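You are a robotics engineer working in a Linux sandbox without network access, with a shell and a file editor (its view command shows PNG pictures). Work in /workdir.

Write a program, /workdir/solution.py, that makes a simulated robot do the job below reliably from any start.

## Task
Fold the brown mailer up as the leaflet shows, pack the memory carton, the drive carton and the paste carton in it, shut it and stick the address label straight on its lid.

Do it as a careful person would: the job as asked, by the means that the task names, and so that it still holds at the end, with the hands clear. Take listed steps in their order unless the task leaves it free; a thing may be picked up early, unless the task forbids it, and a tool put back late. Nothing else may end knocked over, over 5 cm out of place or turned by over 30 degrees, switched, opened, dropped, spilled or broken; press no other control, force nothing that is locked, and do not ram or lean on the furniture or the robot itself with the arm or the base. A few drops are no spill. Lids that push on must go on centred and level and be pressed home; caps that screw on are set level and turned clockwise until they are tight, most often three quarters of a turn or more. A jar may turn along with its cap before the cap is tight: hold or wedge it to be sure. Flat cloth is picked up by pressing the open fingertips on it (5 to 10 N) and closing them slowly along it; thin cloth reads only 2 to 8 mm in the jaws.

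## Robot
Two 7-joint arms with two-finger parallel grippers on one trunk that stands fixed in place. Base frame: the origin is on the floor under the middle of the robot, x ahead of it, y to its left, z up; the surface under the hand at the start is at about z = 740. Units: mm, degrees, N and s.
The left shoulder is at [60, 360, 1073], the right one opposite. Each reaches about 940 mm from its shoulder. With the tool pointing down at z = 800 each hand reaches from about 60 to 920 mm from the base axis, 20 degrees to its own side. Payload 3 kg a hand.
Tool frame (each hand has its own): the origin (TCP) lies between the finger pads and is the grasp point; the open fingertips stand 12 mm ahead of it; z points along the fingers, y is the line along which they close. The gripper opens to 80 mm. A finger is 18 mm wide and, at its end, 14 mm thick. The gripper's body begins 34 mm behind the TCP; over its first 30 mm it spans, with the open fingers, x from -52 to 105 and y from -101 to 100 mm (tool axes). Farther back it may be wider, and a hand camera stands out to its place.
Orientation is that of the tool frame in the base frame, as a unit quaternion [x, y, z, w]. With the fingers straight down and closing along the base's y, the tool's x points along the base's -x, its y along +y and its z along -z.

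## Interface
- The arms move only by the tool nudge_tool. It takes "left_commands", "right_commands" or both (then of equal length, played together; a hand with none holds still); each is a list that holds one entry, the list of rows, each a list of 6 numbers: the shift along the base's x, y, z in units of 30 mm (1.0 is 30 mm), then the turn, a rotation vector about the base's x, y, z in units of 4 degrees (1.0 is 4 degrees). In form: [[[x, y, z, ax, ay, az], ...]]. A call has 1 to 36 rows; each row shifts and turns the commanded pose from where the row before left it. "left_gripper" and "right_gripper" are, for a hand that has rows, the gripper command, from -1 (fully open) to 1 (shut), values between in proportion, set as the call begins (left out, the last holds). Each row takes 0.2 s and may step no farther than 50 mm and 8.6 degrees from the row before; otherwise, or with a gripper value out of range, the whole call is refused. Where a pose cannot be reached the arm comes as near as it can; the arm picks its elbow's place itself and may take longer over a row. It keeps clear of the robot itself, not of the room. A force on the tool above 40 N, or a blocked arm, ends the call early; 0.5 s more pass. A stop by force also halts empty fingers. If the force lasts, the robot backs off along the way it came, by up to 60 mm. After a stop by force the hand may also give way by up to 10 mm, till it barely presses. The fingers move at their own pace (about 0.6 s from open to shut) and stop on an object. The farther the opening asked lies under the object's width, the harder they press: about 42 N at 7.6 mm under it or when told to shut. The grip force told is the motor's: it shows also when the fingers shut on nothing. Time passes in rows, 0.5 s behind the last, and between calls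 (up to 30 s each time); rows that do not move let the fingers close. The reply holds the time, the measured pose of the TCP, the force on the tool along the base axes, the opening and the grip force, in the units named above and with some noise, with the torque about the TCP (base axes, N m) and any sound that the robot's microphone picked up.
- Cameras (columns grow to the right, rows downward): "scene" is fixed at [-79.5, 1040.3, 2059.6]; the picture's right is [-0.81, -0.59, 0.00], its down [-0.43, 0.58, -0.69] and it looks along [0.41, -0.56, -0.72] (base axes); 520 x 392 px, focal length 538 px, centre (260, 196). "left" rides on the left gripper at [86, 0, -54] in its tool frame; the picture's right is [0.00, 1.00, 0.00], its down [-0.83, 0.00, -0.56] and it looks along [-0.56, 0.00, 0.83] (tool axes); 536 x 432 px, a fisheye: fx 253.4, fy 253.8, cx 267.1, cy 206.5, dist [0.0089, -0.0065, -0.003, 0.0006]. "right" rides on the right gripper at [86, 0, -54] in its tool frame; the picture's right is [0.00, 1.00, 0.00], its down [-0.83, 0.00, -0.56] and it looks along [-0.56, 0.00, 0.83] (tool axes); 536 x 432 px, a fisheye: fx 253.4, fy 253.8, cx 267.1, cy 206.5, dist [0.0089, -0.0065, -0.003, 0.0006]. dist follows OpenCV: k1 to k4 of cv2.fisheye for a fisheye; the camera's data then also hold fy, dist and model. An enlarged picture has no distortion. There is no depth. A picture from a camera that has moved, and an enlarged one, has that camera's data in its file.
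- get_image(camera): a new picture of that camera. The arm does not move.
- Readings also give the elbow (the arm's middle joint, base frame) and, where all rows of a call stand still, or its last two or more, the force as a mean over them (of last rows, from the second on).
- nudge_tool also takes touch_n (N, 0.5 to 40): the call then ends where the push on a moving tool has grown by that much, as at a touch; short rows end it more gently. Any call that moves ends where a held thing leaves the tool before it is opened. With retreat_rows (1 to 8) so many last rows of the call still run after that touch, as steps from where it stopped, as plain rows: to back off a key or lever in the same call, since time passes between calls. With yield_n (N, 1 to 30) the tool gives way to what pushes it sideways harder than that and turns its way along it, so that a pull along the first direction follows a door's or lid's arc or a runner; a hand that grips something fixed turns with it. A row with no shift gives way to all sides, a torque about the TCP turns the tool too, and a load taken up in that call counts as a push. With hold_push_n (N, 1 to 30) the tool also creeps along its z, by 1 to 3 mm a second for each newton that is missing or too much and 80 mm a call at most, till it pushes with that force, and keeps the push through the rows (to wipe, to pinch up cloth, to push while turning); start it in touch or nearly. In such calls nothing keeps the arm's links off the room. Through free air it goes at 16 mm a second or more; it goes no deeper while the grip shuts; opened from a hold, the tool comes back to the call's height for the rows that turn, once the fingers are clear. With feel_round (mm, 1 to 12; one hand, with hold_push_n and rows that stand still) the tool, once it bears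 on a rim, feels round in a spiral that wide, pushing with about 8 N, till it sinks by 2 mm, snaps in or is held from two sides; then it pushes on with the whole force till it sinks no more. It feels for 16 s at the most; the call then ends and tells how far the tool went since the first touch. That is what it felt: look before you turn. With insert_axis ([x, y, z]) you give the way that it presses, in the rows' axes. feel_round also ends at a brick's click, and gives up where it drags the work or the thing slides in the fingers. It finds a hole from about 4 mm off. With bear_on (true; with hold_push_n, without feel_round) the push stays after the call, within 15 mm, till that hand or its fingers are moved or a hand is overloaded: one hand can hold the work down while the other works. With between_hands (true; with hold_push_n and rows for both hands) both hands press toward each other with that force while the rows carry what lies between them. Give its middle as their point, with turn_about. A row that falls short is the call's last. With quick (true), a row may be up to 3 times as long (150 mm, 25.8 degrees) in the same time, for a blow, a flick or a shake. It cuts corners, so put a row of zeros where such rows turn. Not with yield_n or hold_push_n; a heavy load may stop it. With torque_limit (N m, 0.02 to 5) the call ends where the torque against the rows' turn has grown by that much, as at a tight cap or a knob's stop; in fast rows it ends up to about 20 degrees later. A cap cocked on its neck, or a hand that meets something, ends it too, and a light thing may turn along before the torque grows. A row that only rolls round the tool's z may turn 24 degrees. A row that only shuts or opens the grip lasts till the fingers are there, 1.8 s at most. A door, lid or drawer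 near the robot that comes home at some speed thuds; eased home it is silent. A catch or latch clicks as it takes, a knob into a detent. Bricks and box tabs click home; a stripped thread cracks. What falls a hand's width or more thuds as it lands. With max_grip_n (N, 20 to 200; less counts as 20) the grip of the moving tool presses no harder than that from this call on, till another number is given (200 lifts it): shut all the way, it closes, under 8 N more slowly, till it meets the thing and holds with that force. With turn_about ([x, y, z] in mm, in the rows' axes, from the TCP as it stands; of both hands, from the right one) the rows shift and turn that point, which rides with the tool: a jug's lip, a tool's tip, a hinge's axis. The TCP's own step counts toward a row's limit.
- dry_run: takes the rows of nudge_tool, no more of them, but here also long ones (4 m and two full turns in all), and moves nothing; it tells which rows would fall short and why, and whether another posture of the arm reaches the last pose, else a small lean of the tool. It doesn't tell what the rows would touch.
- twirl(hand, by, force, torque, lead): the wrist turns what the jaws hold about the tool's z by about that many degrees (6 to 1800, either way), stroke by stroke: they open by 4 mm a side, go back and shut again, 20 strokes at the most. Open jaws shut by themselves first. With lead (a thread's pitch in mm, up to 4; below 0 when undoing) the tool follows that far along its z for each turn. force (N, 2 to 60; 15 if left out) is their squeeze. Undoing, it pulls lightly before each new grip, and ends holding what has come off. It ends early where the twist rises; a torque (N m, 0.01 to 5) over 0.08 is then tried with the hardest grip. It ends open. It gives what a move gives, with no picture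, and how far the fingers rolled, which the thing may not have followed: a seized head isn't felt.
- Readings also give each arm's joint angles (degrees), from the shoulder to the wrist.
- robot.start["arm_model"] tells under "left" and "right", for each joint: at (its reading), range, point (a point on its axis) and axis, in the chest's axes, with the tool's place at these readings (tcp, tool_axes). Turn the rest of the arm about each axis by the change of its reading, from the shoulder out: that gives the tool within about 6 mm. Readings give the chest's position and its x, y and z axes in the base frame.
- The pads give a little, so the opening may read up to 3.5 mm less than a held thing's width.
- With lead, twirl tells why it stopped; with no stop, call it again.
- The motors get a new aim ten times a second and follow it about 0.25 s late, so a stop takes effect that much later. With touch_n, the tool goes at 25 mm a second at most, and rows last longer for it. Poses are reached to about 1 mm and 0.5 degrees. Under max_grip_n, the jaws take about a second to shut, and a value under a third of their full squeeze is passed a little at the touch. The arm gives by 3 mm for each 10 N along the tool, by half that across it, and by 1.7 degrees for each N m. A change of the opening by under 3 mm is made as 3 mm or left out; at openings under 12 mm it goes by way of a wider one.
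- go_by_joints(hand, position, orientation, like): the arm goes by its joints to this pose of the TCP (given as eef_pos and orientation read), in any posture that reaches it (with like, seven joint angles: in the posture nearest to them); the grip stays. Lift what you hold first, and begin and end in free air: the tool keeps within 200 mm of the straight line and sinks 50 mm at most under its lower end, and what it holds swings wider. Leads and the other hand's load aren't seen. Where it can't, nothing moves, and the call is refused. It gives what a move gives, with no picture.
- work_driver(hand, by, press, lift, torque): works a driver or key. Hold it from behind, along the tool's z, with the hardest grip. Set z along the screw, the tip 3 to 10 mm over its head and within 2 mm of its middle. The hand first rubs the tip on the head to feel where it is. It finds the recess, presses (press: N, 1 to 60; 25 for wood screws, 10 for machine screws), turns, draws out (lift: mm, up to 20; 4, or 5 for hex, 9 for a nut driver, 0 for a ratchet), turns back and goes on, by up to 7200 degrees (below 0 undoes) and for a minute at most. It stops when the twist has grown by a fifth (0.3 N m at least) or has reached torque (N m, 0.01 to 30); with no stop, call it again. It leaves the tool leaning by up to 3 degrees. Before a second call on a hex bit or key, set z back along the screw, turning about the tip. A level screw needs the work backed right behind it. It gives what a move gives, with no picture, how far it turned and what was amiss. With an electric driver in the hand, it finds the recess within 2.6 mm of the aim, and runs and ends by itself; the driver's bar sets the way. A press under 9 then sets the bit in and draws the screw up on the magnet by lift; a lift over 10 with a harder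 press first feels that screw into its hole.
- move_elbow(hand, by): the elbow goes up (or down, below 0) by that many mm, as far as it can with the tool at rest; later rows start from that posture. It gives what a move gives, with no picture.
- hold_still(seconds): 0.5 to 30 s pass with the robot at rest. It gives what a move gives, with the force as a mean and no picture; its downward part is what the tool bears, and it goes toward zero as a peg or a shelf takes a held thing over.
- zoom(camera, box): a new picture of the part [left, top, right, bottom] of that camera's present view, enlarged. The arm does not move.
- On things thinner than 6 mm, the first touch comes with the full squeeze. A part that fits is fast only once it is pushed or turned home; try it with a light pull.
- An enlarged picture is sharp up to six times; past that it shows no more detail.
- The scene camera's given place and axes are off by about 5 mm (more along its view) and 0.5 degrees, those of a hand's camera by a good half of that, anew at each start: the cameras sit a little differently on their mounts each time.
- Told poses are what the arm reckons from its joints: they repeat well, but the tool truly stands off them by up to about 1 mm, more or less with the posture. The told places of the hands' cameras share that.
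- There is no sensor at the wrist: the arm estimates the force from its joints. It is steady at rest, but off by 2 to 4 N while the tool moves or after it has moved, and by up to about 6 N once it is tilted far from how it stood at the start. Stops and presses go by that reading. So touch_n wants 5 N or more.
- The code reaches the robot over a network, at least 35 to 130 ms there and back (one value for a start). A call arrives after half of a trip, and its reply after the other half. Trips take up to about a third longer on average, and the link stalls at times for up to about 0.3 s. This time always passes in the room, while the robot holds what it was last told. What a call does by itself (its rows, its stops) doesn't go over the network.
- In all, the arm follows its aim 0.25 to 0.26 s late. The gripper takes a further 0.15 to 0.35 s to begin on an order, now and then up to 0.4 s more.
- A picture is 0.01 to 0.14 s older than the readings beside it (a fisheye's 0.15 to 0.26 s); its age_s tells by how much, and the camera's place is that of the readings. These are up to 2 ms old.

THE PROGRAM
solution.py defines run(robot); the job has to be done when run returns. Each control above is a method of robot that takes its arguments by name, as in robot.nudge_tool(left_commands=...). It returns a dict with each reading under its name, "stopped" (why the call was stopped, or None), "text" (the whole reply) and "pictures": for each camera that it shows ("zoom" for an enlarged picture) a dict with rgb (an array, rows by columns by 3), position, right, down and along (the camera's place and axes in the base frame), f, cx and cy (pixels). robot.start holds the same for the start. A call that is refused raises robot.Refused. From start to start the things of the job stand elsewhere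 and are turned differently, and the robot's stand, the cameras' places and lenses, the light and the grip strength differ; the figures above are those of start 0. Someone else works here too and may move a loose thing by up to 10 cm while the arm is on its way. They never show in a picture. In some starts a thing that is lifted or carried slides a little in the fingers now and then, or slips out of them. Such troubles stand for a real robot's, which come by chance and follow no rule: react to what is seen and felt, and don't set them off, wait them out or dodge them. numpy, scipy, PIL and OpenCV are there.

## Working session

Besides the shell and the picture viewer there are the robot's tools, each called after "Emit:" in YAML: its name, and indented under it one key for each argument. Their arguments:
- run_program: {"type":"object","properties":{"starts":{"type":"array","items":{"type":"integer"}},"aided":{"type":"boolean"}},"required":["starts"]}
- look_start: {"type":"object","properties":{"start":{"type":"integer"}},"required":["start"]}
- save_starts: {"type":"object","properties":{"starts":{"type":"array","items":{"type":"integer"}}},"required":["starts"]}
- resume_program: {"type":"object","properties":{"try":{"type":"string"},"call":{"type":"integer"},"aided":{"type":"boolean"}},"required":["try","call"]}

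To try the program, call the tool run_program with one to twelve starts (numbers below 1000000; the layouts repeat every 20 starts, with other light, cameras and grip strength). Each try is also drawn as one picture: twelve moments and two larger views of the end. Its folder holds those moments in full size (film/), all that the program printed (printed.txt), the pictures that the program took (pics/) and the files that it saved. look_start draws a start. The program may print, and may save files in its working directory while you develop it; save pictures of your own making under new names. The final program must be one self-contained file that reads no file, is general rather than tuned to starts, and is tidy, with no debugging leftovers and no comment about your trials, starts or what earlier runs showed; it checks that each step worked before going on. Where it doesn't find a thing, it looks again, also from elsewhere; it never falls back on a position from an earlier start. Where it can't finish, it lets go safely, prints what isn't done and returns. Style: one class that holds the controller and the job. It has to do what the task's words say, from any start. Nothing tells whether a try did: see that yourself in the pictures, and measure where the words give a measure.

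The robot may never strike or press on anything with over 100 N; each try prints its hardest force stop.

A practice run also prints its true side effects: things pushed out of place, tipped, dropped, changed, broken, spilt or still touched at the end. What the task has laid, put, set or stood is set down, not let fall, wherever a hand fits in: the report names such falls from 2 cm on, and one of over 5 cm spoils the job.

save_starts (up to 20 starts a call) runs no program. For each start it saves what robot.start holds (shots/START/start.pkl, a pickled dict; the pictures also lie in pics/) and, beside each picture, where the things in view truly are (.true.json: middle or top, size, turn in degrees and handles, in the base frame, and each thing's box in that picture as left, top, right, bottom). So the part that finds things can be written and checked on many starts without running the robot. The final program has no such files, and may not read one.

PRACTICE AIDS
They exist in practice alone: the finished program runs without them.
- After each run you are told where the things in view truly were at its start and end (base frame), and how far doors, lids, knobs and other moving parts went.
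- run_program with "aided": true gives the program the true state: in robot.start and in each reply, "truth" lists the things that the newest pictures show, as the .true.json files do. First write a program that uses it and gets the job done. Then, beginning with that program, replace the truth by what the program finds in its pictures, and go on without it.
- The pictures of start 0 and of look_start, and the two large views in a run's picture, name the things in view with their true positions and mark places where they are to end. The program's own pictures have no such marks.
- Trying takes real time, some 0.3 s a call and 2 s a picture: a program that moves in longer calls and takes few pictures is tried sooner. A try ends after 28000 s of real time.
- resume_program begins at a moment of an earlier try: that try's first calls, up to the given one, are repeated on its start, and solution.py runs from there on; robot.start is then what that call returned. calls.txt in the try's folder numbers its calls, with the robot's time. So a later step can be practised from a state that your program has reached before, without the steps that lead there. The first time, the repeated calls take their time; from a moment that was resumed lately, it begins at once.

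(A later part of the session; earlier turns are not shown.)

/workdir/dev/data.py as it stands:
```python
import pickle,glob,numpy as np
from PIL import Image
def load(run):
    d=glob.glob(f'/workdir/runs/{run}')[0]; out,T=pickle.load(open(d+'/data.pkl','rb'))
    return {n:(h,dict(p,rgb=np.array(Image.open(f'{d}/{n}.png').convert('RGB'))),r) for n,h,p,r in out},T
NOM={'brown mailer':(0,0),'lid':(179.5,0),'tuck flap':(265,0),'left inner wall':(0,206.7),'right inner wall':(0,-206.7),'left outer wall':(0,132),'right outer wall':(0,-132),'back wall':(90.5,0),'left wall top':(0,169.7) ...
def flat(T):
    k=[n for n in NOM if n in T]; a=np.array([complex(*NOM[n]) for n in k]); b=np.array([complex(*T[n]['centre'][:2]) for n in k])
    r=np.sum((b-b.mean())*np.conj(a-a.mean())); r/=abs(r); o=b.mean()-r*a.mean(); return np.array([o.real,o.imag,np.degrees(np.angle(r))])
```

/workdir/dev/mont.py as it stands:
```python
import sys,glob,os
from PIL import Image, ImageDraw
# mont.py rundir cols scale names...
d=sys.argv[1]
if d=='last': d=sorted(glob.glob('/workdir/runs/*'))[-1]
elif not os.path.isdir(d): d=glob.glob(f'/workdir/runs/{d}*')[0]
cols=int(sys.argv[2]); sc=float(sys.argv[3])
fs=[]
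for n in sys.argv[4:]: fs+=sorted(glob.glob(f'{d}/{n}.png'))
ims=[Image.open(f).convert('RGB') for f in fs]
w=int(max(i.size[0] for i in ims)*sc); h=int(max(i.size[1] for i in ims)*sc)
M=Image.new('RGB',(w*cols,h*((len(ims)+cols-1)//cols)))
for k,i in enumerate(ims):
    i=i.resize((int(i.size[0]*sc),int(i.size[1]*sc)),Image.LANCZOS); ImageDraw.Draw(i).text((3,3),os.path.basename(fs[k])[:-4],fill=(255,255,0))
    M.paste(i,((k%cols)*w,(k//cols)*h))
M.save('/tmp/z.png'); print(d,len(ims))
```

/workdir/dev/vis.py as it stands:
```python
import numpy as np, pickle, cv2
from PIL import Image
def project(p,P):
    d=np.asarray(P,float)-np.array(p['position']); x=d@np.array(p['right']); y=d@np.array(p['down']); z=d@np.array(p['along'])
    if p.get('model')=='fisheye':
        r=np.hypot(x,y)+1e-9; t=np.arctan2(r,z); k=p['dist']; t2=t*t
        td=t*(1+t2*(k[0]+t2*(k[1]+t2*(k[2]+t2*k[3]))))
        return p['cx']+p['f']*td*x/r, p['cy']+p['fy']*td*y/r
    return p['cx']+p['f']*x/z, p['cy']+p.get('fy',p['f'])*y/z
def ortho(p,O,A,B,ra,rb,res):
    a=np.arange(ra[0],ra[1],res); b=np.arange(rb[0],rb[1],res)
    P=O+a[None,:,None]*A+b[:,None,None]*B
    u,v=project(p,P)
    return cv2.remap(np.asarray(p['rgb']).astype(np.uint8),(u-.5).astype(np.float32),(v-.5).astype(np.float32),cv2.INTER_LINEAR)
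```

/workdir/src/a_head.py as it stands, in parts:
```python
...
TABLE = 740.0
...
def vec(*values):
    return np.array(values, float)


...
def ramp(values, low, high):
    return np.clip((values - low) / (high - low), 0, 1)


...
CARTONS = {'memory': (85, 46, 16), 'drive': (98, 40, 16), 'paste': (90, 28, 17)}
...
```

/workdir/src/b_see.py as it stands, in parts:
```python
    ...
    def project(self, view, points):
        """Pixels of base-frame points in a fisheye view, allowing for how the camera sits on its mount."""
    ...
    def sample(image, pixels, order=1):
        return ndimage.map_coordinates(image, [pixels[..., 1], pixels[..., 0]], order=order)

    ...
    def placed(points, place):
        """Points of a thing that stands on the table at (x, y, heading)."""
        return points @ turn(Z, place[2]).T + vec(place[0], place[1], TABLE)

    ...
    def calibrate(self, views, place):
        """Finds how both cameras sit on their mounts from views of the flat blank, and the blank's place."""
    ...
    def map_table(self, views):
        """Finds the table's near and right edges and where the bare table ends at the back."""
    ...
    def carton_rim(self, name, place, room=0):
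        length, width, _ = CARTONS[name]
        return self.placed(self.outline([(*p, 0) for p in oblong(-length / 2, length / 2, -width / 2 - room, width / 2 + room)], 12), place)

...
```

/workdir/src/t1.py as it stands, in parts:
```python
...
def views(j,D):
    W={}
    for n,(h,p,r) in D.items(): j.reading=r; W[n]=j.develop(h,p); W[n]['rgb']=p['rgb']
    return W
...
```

```bash
cd /workdir; cut -c1-200 runs/063_start11/printed.txt | head -60; echo; python dev/layouts.py
```

```text
[2] seat t274 l(-5.1,94.8,45.0) F(-6,4,21) w9 j-69,20 BW=88 FW=86 LFE=90 LIW=120 LOW=90 LWT=60 L=10 RBE=86 RFE=90 RLW=3 | M [481, 74, 741] -90 t0  
    NEW ["left joints allow a turn about the tool's z of: [290.0, -40.0]"]
  !! 3 left err 2.9 0.4 heard: click, click
[3] open13 t276 l(-5.1,93.2,38.4) F(-4,-1,29) w13 j-72,22 BW=89 FW=88 LFE=90 LIW=90 LOW=90 LWT=91 L=9 RBE=86 RFE=90 RLW=2 | M [481, 74, 741] -90 t0  heard: click, click
    NEW ['heard: click, click']
[4] open30 t278 l(-5.2,93.4,38.8) F(-1,-1,-1) w30 j-72,22 BW=89 FW=88 LFE=90 LIW=90 LOW=90 LWT=90 L=9 RBE=86 RFE=90 RLW=2 | M [481, 74, 742] -90 t0  
[5] eased t279 l(-5.0,93.5,38.7) F(1,-3,10) w30 j-75,23 BW=89 FW=88 LFE=90 LIW=90 LOW=90 LWT=90 L=9 RBE=86 RFE=90 RLW=2 | M [481, 74, 741] -90 t0  
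  !! 6 left err 5.7 0.2 
[6] open t281 l(-5.6,93.5,39.1) F(-1,0,-1) w40 j-76,23 BW=89 FW=88 LFE=90 LIW=90 LOW=90 LWT=90 L=9 RBE=86 RFE=90 RLW=2 | M [481, 74, 742] -90 t0  
  !! 7 left err 4.6 0.0 
[7] up t282 l(-5.4,95.9,105.2) F(-2,1,-1) w40 j-60,27 BW=89 FW=88 LFE=90 LIW=90 LOW=90 LWT=90 L=9 RBE=86 RFE=90 RLW=2 | M [481, 74, 742] -90 t0  
[12] left corner t290 l(50.5,83.9,169.3) F(-2,-0,-2) w3 j-56,29 BW=89 LFE=90 LIW=90 LLW=2 LOW=90 LWT=90 L=7 RBE=86 RFE=90 | M [485, 74, 742] -91 t0  
  !! 13 right err 2.6 1.3 
[15] seated t295 l(61.6,83.2,169.6) F(-2,1,9) w3 j-50,34 BW=90 LFE=90 LIW=90 LOW=90 LWT=90 RBE=86 RFE=90 RLW=17 | M [484, 73, 742] -90 t0  
  !! 16 right err 3.6 1.2 
[16] unfold t298 r(99.1,-132.2,147.7) F(0,-1,0) w44 j24,17 BW=90 LFE=90 LIW=90 LOW=90 LWT=90 RBE=86 RFE=90 RLW=-19 | M [487, 71, 742] -88 t0  
[17] off t299 r(61.7,-180.2,185.5) F(3,0,-0) w44 j27,21 BW=90 LFE=90 LIW=90 LOW=90 LWT=90 RBE=86 RLW=2 | M [484, 72, 742] -90 t0  
dz0.6 e-0.7,-0.7 F8 r1.2
[25] lift t312 r(-0.9,-233.7,61.4) F(-1,-4,1) w0 j14,20 LIW=90 LOW=90 LWT=90 RBE=86 RFE=90 RIW=30 RLW=2 RWT=15 | M [485, 76, 741] -90 t0  
[29] lift2 t318 r(-0.2,-225.0,65.8) F(0,-3,3) w0 j14,20 LIW=90 LOW=90 LWT=90 RBE=86 RFE=90 RIW=37 RLW=2 ROW=4 RWT=14 | M [485, 75, 741] -90 t0  
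[30] arc t320 r(0.2,-160.9,69.2) F(-0,-1,2) w0 j12,24 LIW=90 LOW=90 LWT=90 RBE=86 RFE=90 RIW=106 RLW=2 ROW=2 RWT=12 | M [485, 75, 741] -90 t0  
[32] free t323 r(-0.3,-235.0,84.7) F(1,1,0) w0 j11,22 LIW=90 LOW=90 LWT=90 RBE=86 RFE=90 RIW=56 RLW=2 | M [485, 75, 742] -90 t0  
[34] insert t326 r(-0.4,-194.1,53.2) F(1,-1,0) w45 j87,10 LIW=90 LOW=90 LWT=90 RBE=86 RFE=90 RIW=56 RLW=2 | M [485, 75, 742] -90 t0  
[36] grasp t329 r(-0.3,-195.6,53.4) F(1,-2,2) w3 j86,10 LIW=90 LOW=90 LWT=90 RBE=86 RFE=90 RIW=62 RLW=2 ROW=2 RWT=3 | M [484, 75, 742] -90 t0  
[37] carry50 t331 r(-0.3,-137.9,111.6) F(2,-4,4) w3 j3,29 LIW=90 LOW=90 LWT=90 RBE=86 RFE=90 RIW=48 RLW=2 ROW=51 RWT=2 | M [484, 75, 742] -90 t0  
[38] carry t333 r(-0.3,-75.2,123.3) F(2,-4,3) w3 j-4,52 BW=89 FW=88 LWT=90 RBE=90 RFE=90 RIW=28 RLW=2 ROW=90 | M [484, 75, 741] -90 t0  
[42] rest t342 r(-0.1,-135.9,158.9) F(2,2,1) w58 j-1,31 LIW=90 LOW=90 LWT=90 RBE=86 RFE=90 RIW=44 RLW=2 ROW=48 | M [484, 75, 742] -90 t0  
CALL 42
[44] s1 t347 r(-6.1,-137.8,67.4) F(3,-3,4) w59 j111,41 LIW=90 LOW=90 LWT=90 RBE=87 RFE=90 RIW=90 RLW=2 ROW=65 RWT=6 | M [484, 74, 741] -90 t0  
[45] s2 t348 r(-6.5,-92.6,76.4) F(1,-2,0) w58 j103,25 BW=89 FW=88 LWT=89 RBE=90 RFE=90 RIW=80 RLW=2 ROW=90 RWT=5 | M [484, 74, 741] -90 t0  
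[46] s3 t350 r(-5.8,-74.4,71.4) F(1,-8,6) w60 j57,16 BW=89 FW=88 LWT=89 RBE=90 RFE=90 RIW=95 RLW=2 ROW=90 RWT=7 | M [484, 75, 741] -90 t0  
[47] s5 t351 r(-5.8,-79.3,50.6) F(0,-4,5) w41 j42,22 BW=89 FW=88 LWT=89 RBE=90 RFE=90 RIW=128 RLW=2 ROW=90 RWT=9 | M [485, 77, 741] -91 t0  
[48] s6 t353 r(-5.8,-88.9,47.6) F(4,-8,6) w21 j44,21 BW=89 FW=88 LWT=89 RBE=90 RFE=90 RIW=135 RLW=2 ROW=90 RWT=25 | M [485, 76, 741] -91 t0  
  STOP 49 stopped in row 3 (right hand): the held thing left the tool; the commanded pose is now the measured one
[49] pinch t354 r(-6.6,-95.1,45.6) F(0,-4,4) w12 j44,21 BW=89 FW=88 LWT=89 RBE=90 RFE=90 RIW=129 RLW=2 ROW=90 RWT=43 | M [484, 75, 742] -90 t0 stopped in row 3 (right hand): the held thing left the to

    NEW ["right joints allow a turn about the tool's z of: [120.0, -290.0]", 'stopped in row 3 (right hand): the held thing left the tool; the commanded pose is now the measured one']
[50] seat t356 r(-6.3,-96.5,44.6) F(-3,-8,19) w9 j44,20 BW=89 FW=88 LWT=89 RBE=90 RFE=90 RIW=122 RLW=2 ROW=90 RWT=58 | M [484, 75, 742] -90 t0  
  !! 51 right err 3.6 0.3 heard: click, click
[51] open13 t357 r(-6.4,-94.1,38.3) F(-5,-5,25) w15 j45,20 BW=89 FW=89 LWT=89 RBE=90 RFE=90 RIW=90 RLW=2 ROW=90 RWT=91 | M [484, 75, 742] -90 t0  heard: click, click
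    NEW ['heard: click, click']
[52] open30 t360 r(-6.9,-95.2,38.9) F(0,1,1) w30 j44,20 BW=90 FW=89 LWT=89 RBE=90 RFE=90 RIW=90 RLW=2 ROW=90 RWT=89 | M [484, 73, 742] -90 t0  
[53] eased t361 r(-6.6,-94.9,38.9) F(-0,-1,7) w30 j45,20 BW=90 FW=89 LWT=89 RBE=90 RFE=90 RIW=90 RLW=2 ROW=90 RWT=89 | M [484, 73, 742] -90 t0  
  !! 54 right err 5.9 0.2 
[54] open t363 r(-6.8,-94.7,39.0) F(1,-1,0) w40 j45,20 BW=90 FW=89 LWT=89 RBE=90 RFE=90 RIW=90 RLW=2 ROW=90 RWT=89 | M [484, 73, 742] -90 t0  
  !! 55 right err 3.9 0.0 
[55] up t364 r(-7.3,-95.6,105.2) F(-0,1,-1) w40 j34,26 BW=90 FW=89 LWT=89 RBE=90 RFE=90 RIW=90 RLW=2 ROW=90 RWT=89 | M [484, 73, 742] -90 t0  
  !! 56 left err 2.8 0.2 
[58] end t366 l(61.1,137.7,210.3) F(-2,-0,-2) w50 j-45,43 BW=90 FW=89 RBE=90 RFE=90 RIW=90 RLW=2 ROW=90 RWT=89 | M [484, 73, 741] -90 t0  
[59]  t372 l(61.1,137.8,210.6) F(-1,1,0) w50 j-44,43 BW=90 FW=89 RBE=90 RFE=90 RIW=90 RLW=2 ROW=90 RWT=89 | M [484, 73, 741] -90 t0  
```

View /tmp/z.png

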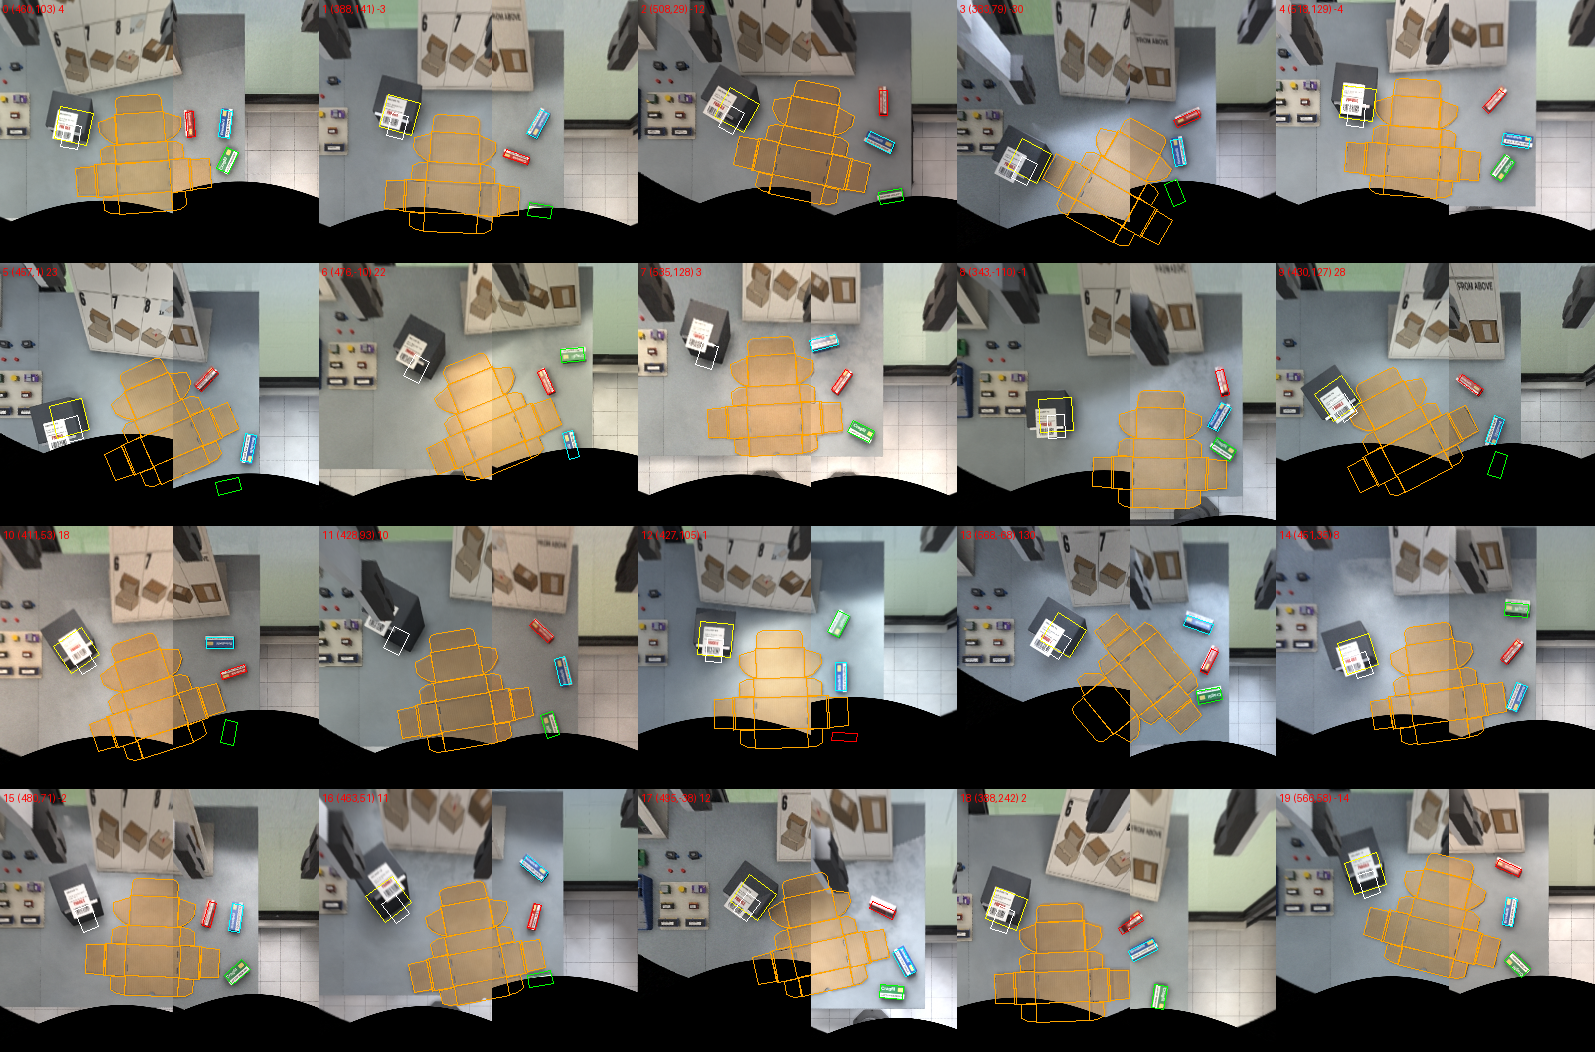

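```bash
cd /workdir; cut -c1-170 runs/067_start11/printed.txt | grep -v '^ *!!' | head -64; echo; cut -c1-150 runs/068_start11/printed.txt | grep -v '^ *!!'| head -24
```

```text
[4] posture t379 r(-24.9,-259.8,149.6) F(0,0,0) w40 j0,30 LIW=90 LOW=90 LWT=89 RFE=90 RIW=90 RLW=2 ROW=90 RWT=89 | M [484, 73, 741] -90 t0  
[38.0, 0.3, -14.6, 149.8, 0.3, 30.0, 23.2]
[8] gripped t384 r(-100.8,-285.3,20.3) F(0,1,3) w45 j8,-7 LIW=90 LOW=90 LWT=89 RFE=90 RIW=90 RLW=2 ROW=90 RWT=89 | M [484, 73, 741] -90 t0  
[12] above t390 r(-4.0,43.0,112.6) F(-0,-0,0) w45 j13,29 BW=90 FW=89 LFE=90 LIW=90 LOW=90 LWT=89 RWT=89 | M [484, 73, 741] -90 t0  
[14] down t393 r(-1.8,42.3,40.0) F(0,0,3) w45 j16,22 BW=90 FW=89 LFE=90 LIW=90 LOW=90 LWT=89 RIW=90 RWT=89 | M [484, 73, 741] -90 t0  
[15] open t394 r(-1.8,42.2,40.0) F(0,-0,3) w51 j16,22 BW=90 FW=89 LFE=90 LIW=90 LOW=90 LWT=89 RIW=90 RWT=89 | M [484, 75, 741] -90 t0  
memory carton [-2. 45. 11.] 0.0 0
[22] gripped t404 r(91.6,-330.8,20.4) F(1,-0,2) w39 j24,13 LIW=90 LOW=90 LWT=89 RFE=90 RIW=90 RLW=2 ROW=90 RWT=89 | M [484, 75, 741] -90 t0  
[26] above t410 r(-4.1,-45.6,112.5) F(0,0,1) w39 j2,35 BW=90 FW=89 LWT=89 RFE=90 RIW=90 RLW=2 ROW=90 RWT=89 | M [484, 75, 741] -90 t0  
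[28] down t412 r(-2.4,-45.0,40.2) F(0,2,2) w39 j5,28 BW=90 FW=89 LIW=90 LWT=89 RFE=90 RIW=90 RLW=2 ROW=90 RWT=89 | M [484, 75, 741] -90 t0  
[29] open t413 r(-2.5,-44.9,40.2) F(0,1,2) w45 j5,28 BW=90 FW=89 LIW=90 LWT=89 RFE=90 RIW=90 RLW=2 ROW=90 RWT=89 | M [483, 73, 741] -90 t0  
drive carton [ -2. -46.  11.] 0.0 0
[36] gripped t422 r(238.2,-254.2,21.7) F(-1,0,4) w27 j15,32 LIW=90 LOW=90 LWT=89 RLW=2 ROW=90 | M [483, 73, 741] -90 t0  
[40] above t430 r(-4.9,-3.4,112.1) F(1,0,2) w27 j7,31 BW=90 FW=89 LIW=90 LWT=89 RFE=90 RIW=90 ROW=90 RWT=89 | M [483, 73, 741] -90 t0  
[42] down t432 r(-2.4,-3.2,40.2) F(1,0,2) w27 j10,24 BW=90 FW=89 LIW=90 LOW=90 LWT=89 RFE=90 RIW=90 ROW=90 RWT=89 | M [483, 73, 741] -90 t0  
[43] open t434 r(-2.4,-3.2,39.8) F(0,0,3) w33 j10,24 BW=90 FW=89 LIW=90 LOW=90 LWT=89 RFE=90 RIW=90 ROW=90 RWT=89 | M [483, 73, 741] -90 t0  
paste carton [-3. -2. 11.] 0.0 0
CALL 46
[49] corner t441 l(56.9,83.8,169.3) F(-1,0,-0) w3 j-50,32 BW=90 LIW=90 LOW=90 LWT=89 RLW=2 ROW=90 RWT=89 | M [483, 72, 742] -90 t0  
[50] seated t443 l(56.7,83.9,169.2) F(-1,-0,10) w3 j-50,32 BW=90 LIW=90 LOW=90 LWT=89 RLW=2 ROW=90 RWT=89 | M [483, 72, 742] -90 t0  
[52] beside t447 r(83.2,-188.4,140.0) F(3,-1,-1) w0 j90,74 BW=90 LIW=90 LOW=90 LWT=89 RLW=2 ROW=90 RWT=89 | M [484, 72, 742] -90 t0  
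[53] w90 t450 r(18.9,-102.8,139.5) F(3,-4,2) w0 j102,66 LIW=90 LLW=2 LWT=89 RFE=90 RIW=90 RLW=89 ROW=90 RWT=89 | M [480, 75, 742] -92 t0  
[54] top t451 r(28.5,-68.5,139.5) F(2,-4,0) w0 j104,64 BW=90 LWT=89 RFE=90 RIW=90 RLW=157 ROW=90 RWT=89 | M [484, 72, 742] -90 t0  
[56] rest t456 r(23.3,-155.8,138.3) F(3,-2,2) w0 j96,70 LIW=90 LWT=89 RFE=90 RIW=90 RLW=87 ROW=90 RWT=89 | M [484, 72, 742] -89 t0  
[59] tuck held t461 r(57.0,-79.9,224.6) F(4,-2,-0) w2 j98,64 BW=90 FW=89 LIW=90 LOW=90 LWT=89 RLW=87 RWT=89 | M [484, 73, 742] -90 t0  
[62] seated t467 r(57.5,-79.6,224.6) F(2,-2,8) w2 j98,64 LIW=90 LOW=90 LWT=89 RIW=90 RLW=87 ROW=90 RWT=89 | M [484, 73, 742] -90 t0  
[63] beside t468 l(83.8,188.1,138.5) F(-2,2,-0) w0 j-22,43 LIW=90 LOW=90 LWT=89 RIW=90 RLW=87 RWT=89 | M [484, 73, 742] -90 t0  
[64] w90 t471 l(18.9,103.2,138.8) F(-1,4,-1) w0 j-11,25 BW=90 FW=90 LIW=90 LLW=84 LOW=90 LWT=89 RLW=87 RWT=89 | M [477, 68, 742] -85 t0  
[65] top t472 l(28.8,68.2,138.7) F(-3,3,-0) w0 j-11,21 BW=90 FW=90 LIW=90 LLW=159 LOW=90 LWT=89 RLW=87 RWT=89 | M [483, 71, 742] -89 t0  
[67] rest t477 l(23.6,156.4,139.0) F(-0,1,0) w0 j-11,34 BW=90 LIW=90 LLW=89 LOW=90 LWT=89 RIW=90 RLW=87 RWT=89 | M [483, 72, 742] -90 t0  
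CALL 67
[71] rolled t486 r(12.9,-80.2,190.2) F(1,-2,9) w2 j154,103 BW=90 FW=90 LLW=89 L=6 RFE=90 RIW=90 RLW=87 ROW=90 RWT=89 TF=74 | M [484, 72, 745] -90 t3  
[73] on tuck t489 l(51.4,14.0,173.5) F(-0,-2,-0) w64 j-20,105 BW=90 LLW=89 LWT=89 L=5 RFE=90 RIW=90 RLW=87 ROW=90 RWT=89 TF=74 | M [484, 72, 744] -90 t3  
[75] off t493 r(-5.8,-152.4,192.5) F(0,-2,0) w13 j151,115 BW=90 LIW=90 LLW=88 LWT=89 L=6 RIW=90 RLW=87 ROW=90 RWT=89 TF=57 | M [487, 71, 741] -90 t0  
[76] forked t494 l(49.0,13.1,151.9) F(-3,-1,5) w65 j-21,104 BW=90 FW=90 LIW=90 LLW=88 LOW=90 LWT=89 L=8 RLW=87 RWT=89 TF=102 | M [487, 71, 741] -90 t0  
CALL 77
[78] a66 t496 l(16.5,12.7,140.7) F(-2,-1,2) w65 j-32,75 BW=91 FW=90 LIW=90 LLW=88 LOW=90 LWT=89 L=27 RLW=87 RWT=89 TF=104 | M [487, 71, 741] -90 t0  
[79] a42 t498 l(-8.3,13.1,118.3) F(-1,-3,3) w65 j-51,48 BW=91 FW=90 LIW=90 LLW=88 LOW=90 LWT=89 L=47 RLW=88 RWT=89 TF=106 | M [486, 71, 741] -90 t0  
[80] a26 t501 l(-17.5,13.2,102.2) F(-0,1,15) w66 j-72,34 BW=91 FW=91 LIW=90 LLW=88 LOW=90 LWT=89 L=56 RLW=88 RWT=89 TF=107 | M [487, 71, 741] -90 t0  
[84] wide t503 l(-27.8,13.4,96.1) F(-1,1,3) w80 j-74,33 BW=91 FW=91 LIW=90 LLW=89 LOW=90 LWT=89 L=60 RLW=89 RWT=89 TF=96 | M [481, 71, 741] -90 t0  
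[85] down t504 l(-30.2,13.8,85.8) F(-2,-1,4) w80 j-60,41 BW=91 FW=91 LIW=90 LLW=89 LOW=90 LWT=89 L=85 RLW=89 RWT=89 TF=61 | M [481, 71, 741] -90 t0  
    NEW ["left joints allow a turn about the tool's z of: [200.0, -140.0]"]
[86] lifted t505 l(-30.5,14.3,124.5) F(-1,-0,1) w80 j-54,44 BW=91 FW=91 LIW=90 LLW=89 LOW=90 LWT=89 L=57 RLW=88 RWT=89 TF=61 | M [481, 71, 741] -90 t0  
[87]  t508 l(-30.4,14.2,124.5) F(-0,0,1) w80 j-54,44 BW=91 FW=91 LIW=90 LLW=89 LOW=90 LWT=89 L=57 RLW=88 RWT=89 TF=61 | M [481, 71, 741] -90 t0  
[90] press t512 l(-35.0,-0.5,86.6) F(-2,3,15) w0 j-60,42 BW=91 FW=91 LIW=91 LLW=89 LOW=90 LWT=89 L=87 RLW=89 RWT=88 TF=40 | M [499, 67, 741] -90 t0  
[91] shut t514 l(-35.5,-0.4,161.4) F(-1,-2,-1) w0 j-49,48 FW=91 LIW=91 LLW=89 LOW=90 LWT=89 L=51 RLW=88 ROW=90 RWT=88 TF=48 | M [499, 67, 741] -90 t0  
[92]  t520 l(-35.7,-0.5,161.3) F(-1,-1,-2) w0 j-49,48 FW=91 LIW=91 LLW=89 LOW=90 LWT=89 L=51 RLW=88 ROW=90 RWT=88 TF=48 | M [499, 67, 741] -90 t0  

[5] rolled t487 r(16.2,-80.1,189.4) F(2,-6,14) w2 j154,103 BW=90 FW=90 LLW=89 L=8 RFE=90 RIW=90 RLW=87 ROW=90 RWT=89 TF=75 | M [484, 73, 747] -90 t6  
[7] on tuck t490 l(50.9,15.3,173.1) F(1,2,-2) w64 j-18,104 BW=90 LLW=89 LWT=89 L=2 RFE=90 RIW=90 RLW=87 ROW=90 RWT=89 TF=77 | M [484, 73, 743] -90 t2 
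[9] off t494 r(-3.7,-151.6,190.7) F(3,-2,-0) w13 j151,114 BW=90 LIW=90 LLW=88 LWT=89 L=5 RIW=90 RLW=87 ROW=90 RWT=89 TF=62 | M [485, 72, 741] -90 t0  
[10] forked t496 l(47.2,14.0,151.3) F(-2,1,5) w65 j-19,103 BW=90 FW=90 LIW=90 LLW=88 LOW=90 LWT=89 L=7 RLW=87 RWT=89 TF=103 | M [485, 72, 741] -90 t0 
[12] a50 t500 l(-2.4,14.2,126.4) F(0,0,3) w65 j-41,55 BW=91 FW=90 LIW=90 LLW=88 LOW=90 LWT=89 L=36 RLW=88 RWT=89 TF=111 | M [482, 73, 741] -90 t0  
[13] narrow t502 l(0.2,14.5,123.6) F(-1,-1,4) w54 j-42,53 BW=91 FW=90 LIW=90 LLW=88 LOW=90 LWT=89 L=35 RLW=88 RWT=89 TF=127 | M [478, 73, 741] -90 t0 
[14] a27 t504 l(-14.8,14.3,100.9) F(-1,0,6) w54 j-68,32 BW=91 FW=90 LFE=90 LIW=90 LLW=88 LOW=90 LWT=89 L=56 RLW=88 TF=128 | M [478, 73, 741] -89 t0  
[16] wide t505 l(-28.5,14.5,95.2) F(-2,0,2) w80 j-73,33 BW=91 FW=89 LFE=90 LIW=90 LLW=88 LOW=90 LWT=89 L=58 RLW=88 TF=106 | M [475, 73, 741] -90 t0  
[17] down t506 l(-30.8,14.6,85.8) F(-1,0,4) w80 j-60,40 BW=91 FW=89 LFE=90 LIW=90 LLW=89 LOW=90 LWT=89 L=84 RLW=89 TF=95 | M [475, 73, 741] -90 t0  
    NEW ["left joints allow a turn about the tool's z of: [200.0, -140.0]"]
[18] lifted t507 l(-31.2,15.3,124.5) F(-0,1,-1) w80 j-54,44 BW=91 FW=89 LFE=90 LIW=90 LLW=89 LOW=90 LWT=89 L=84 RWT=89 TF=95 | M [475, 73, 741] -90 t0
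[19]  t510 l(-31.3,14.8,124.4) F(-0,1,-1) w80 j-54,44 BW=91 FW=89 LFE=90 LIW=90 LLW=89 LOW=90 LWT=89 L=84 RWT=89 TF=95 | M [475, 73, 741] -90 t0  
[22] press t514 l(-36.3,0.2,79.7) F(-4,4,15) w0 j-61,40 BW=91 FW=89 LFE=90 LIW=90 LLW=89 LWT=89 L=92 RLW=89 RWT=89 TF=88 | M [475, 73, 741] -90 t0  
[23] shut t516 l(-36.9,0.6,154.8) F(-0,0,-1) w0 j-50,47 BW=91 FW=89 LIW=90 LLW=89 LWT=89 L=92 RIW=90 RLW=89 RWT=89 TF=88 | M [475, 73, 741] -90 t0  
[24]  t521 l(-36.9,0.6,154.4) F(-1,-0,-0) w0 j-50,47 BW=91 FW=89 LIW=90 LLW=89 LWT=89 L=92 RIW=90 RLW=89 RWT=89 TF=88 | M [475, 73, 741] -90 t0  
CALL 24
[26] posture t528 l(121.5,318.0,212.7) F(-1,1,1) w0 j105,25 L=92 RFE=90 RIW=90 RLW=89 ROW=90 RWT=89 | M [475, 73, 741] -90 t0  
[-26.9, 3.4, 22.4, 139.4, 104.8, 25.3, -40.3]
[28] in t531 l(178.7,284.3,92.6) F(-1,1,0) w48 j126,21 RFE=90 RIW=90 RLW=89 ROW=90 RWT=89 | M [475, 73, 741] -90 t0  
[29] grip t533 l(179.0,284.9,96.6) F(-4,2,7) w0 j126,21 RFE=90 RIW=90 RLW=89 ROW=90 RWT=89 | M [475, 73, 741] -90 t0  
[31] peeled t537 l(173.2,287.4,223.0) F(-1,0,-0) w0 j103,18 L=92 RFE=90 RIW=90 RLW=89 ROW=90 RWT=89 | M [475, 73, 741] -90 t0  
{'name': 'address label', 'centre': [679.0, 344.0, 929.0], 'size': [60.0, 85.0, 0.0], 'yaw': -119.0, 'tilt': 46, 'foot_top_z': [899.0, 959.0]}
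CALL 33
Traceback (most recent call last):
```

```bash
cd /workdir/src; cat > t6.py <<'EOF'
from t1 import *
import sys
for s in range(100,110):
    D,T=load(f'072_start{s}'); j=J(); W=views(j,D); names=('a_l','a_r','b_l','b_r','c_l','c_r'); A=[W[n] for n in names]
    j.place,ag=j.calibrate(A,flat(T)); j.cartons={n:vec(*T[n+' carton']['centre'][:2],T[n+' carton']['yaw']) for n in CARTONS}
    t=T['address label']; j.label=vec(*t['centre'][:2],t['yaw']+90); j.map_table(A)
    things=np.vstack([j.carton_rim(n,p) for n,p in j.cartons.items()]+[j.placed(j.rims['floor'],j.place)])
    out=[]
    for axis in (0,1):
        lines=things[:,axis].min()+5-np.arange(0,250,2.5)
        across=np.linspace(*( (things[:,1].min(),things[:,1].min()+650) if axis==0 else (things[:,0].min(),things[:,0].min()+450)),60)
        P=np.zeros((len(lines),60,3)); P[...,2]=TABLE; P[...,axis]=lines[:,None]; P[...,1-axis]=across
        tot=cnt=0
        for v in A:
            a,b=(j.project(v,P+k*5*np.eye(3)[axis]) for k in (1,-1))
            seen=j.sample(v['seen'],a,0)*j.sample(v['seen'],b,0)*(j.sample(v['card'],a,0)<.3)
            diff=np.max([abs(j.sample(v['logs'][...,c],a)-j.sample(v['logs'][...,c],b)) for c in range(3)],axis=0)
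            tot=tot+(seen*ramp(diff,.02,.08)).sum(1); cnt=cnt+seen.sum(1)
        prof=tot/np.maximum(cnt,30)
        k=np.flatnonzero(prof>.6); first=k[0] if len(k) else -1
        out.append(f"things {things[:,axis].min():.0f} first {lines[first]:.0f} max {lines[prof.argmax()]:.0f} {prof.max():.2f} before {prof[:max(first-5,1)].max():.2f}")
    print(s,round(j.near_edge),out[0],'|',round(j.right_edge),out[1])
EOF
python t6.py
```

```text
100 315 things 397 first 317 max 162 0.99 before 0.22 | -255 things -238 first -253 max -260 0.98 before 0.48
101 260 things 312 first 265 max 157 1.00 before 0.49 | -260 things -220 first -255 max -260 0.97 before 0.30
102 300 things 363 first 313 max 153 0.95 before 0.27 | -360 things -336 first -353 max -361 0.96 before 0.22
103 260 things 286 first 266 max 164 1.00 before 0.06 | -305 things -254 first -304 max -309 0.97 before 0.13
104 360 things 447 first 365 max 360 0.98 before 0.43 | -310 things -297 first -302 max -309 0.98 before 0.11
105 260 things 263 first 263 max 256 0.97 before 0.21 | -310 things -303 first -305 max -313 0.95 before 0.29
106 355 things 387 first 364 max 157 0.99 before 0.29 | -337 things -337 first -355 max -362 0.96 before 0.38
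107 410 things 453 first 416 max 411 0.99 before 0.37 | -255 things -231 first -254 max -259 0.99 before 0.18
108 260 things 285 first 265 max 162 0.98 before 0.27 | -400 things -387 first -405 max -407 0.94 before 0.34
109 260 things 325 first 265 max 160 0.93 before 0.30 | -650 things -213 first -253 max -258 0.92 before 0.55
```

```bash
cd /workdir; python dev/mont.py 071 3 0.6 l0 l1 l9; cat runs/071_start11/printed.txt | cut -c1-140 | grep -v '!!' | head -14
```

```text
/workdir/runs/071_start11 3
[3] posture t547 l(-12.8,-17.4,247.8) F(-1,0,-1) w0 j-76,27 FW=89 LIW=90 LWT=89 L=92 ROW=90 RWT=89 | M [] 0 t0  
[60.2, -7.0, -22.1, 145.6, -76.1, 26.6, -166.1]
[5] behind t552 r(169.4,-17.9,189.7) F(0,1,1) w80 j73,108 FW=89 LIW=90 LWT=89 L=92 ROW=90 RWT=89 | M [] 0 t0  
l0 [ 21. -18. 116.] -90.0 54 [821.0, 890.0]
[7] touch t556 l(-30.9,-18.0,102.9) F(-1,0,-1) w0 j-107,20 BW=91 FW=89 LIW=90 LOW=90 LWT=89 L=91 RIW=90 ROW=90 RWT=89 | M [] 0 t0  
[8] laid t557 l(-32.3,-18.5,96.0) F(-2,-1,2) w0 j-108,20 BW=91 FW=89 LIW=90 LOW=90 LWT=89 L=92 RIW=90 ROW=90 RWT=89 | M [] 0 t0  
l1 [ 10. -18.  79.] -90.0 2 [808.0, 830.0]
[11] held t564 r(12.3,-18.3,84.2) F(-2,-1,12) w0 j42,101 BW=91 FW=89 LIW=90 LOW=90 LWT=89 L=92 RIW=90 ROW=90 RWT=89 | M [] 0 t0  
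    NEW ["right joints allow a turn about the tool's z of: [230.0, -50.0]"]
l2 [ 10. -18.  79.] -90.0 2 [808.0, 830.0]
[13] open t565 l(-27.1,-18.5,99.7) F(-2,-1,-0) w14 j-108,20 BW=91 FW=89 LIW=90 LOW=90 LWT=89 L=92 RFE=90 RIW=90 RLW=89 ROW=90 RWT=89 TF=88 |
l3 [ 10. -18.  79.] -90.0 2 [808.0, 830.0]
[15] back t567 l(-34.1,-18.4,99.8) F(-1,-0,-1) w14 j-108,20 BW=91 FW=89 LIW=90 LOW=90 LWT=89 L=92 RFE=90 RIW=90 RLW=89 ROW=90 RWT=89 TF=88 |
    NEW ["left joints allow a turn about the tool's z of: [140.0, -240.0]"]
```

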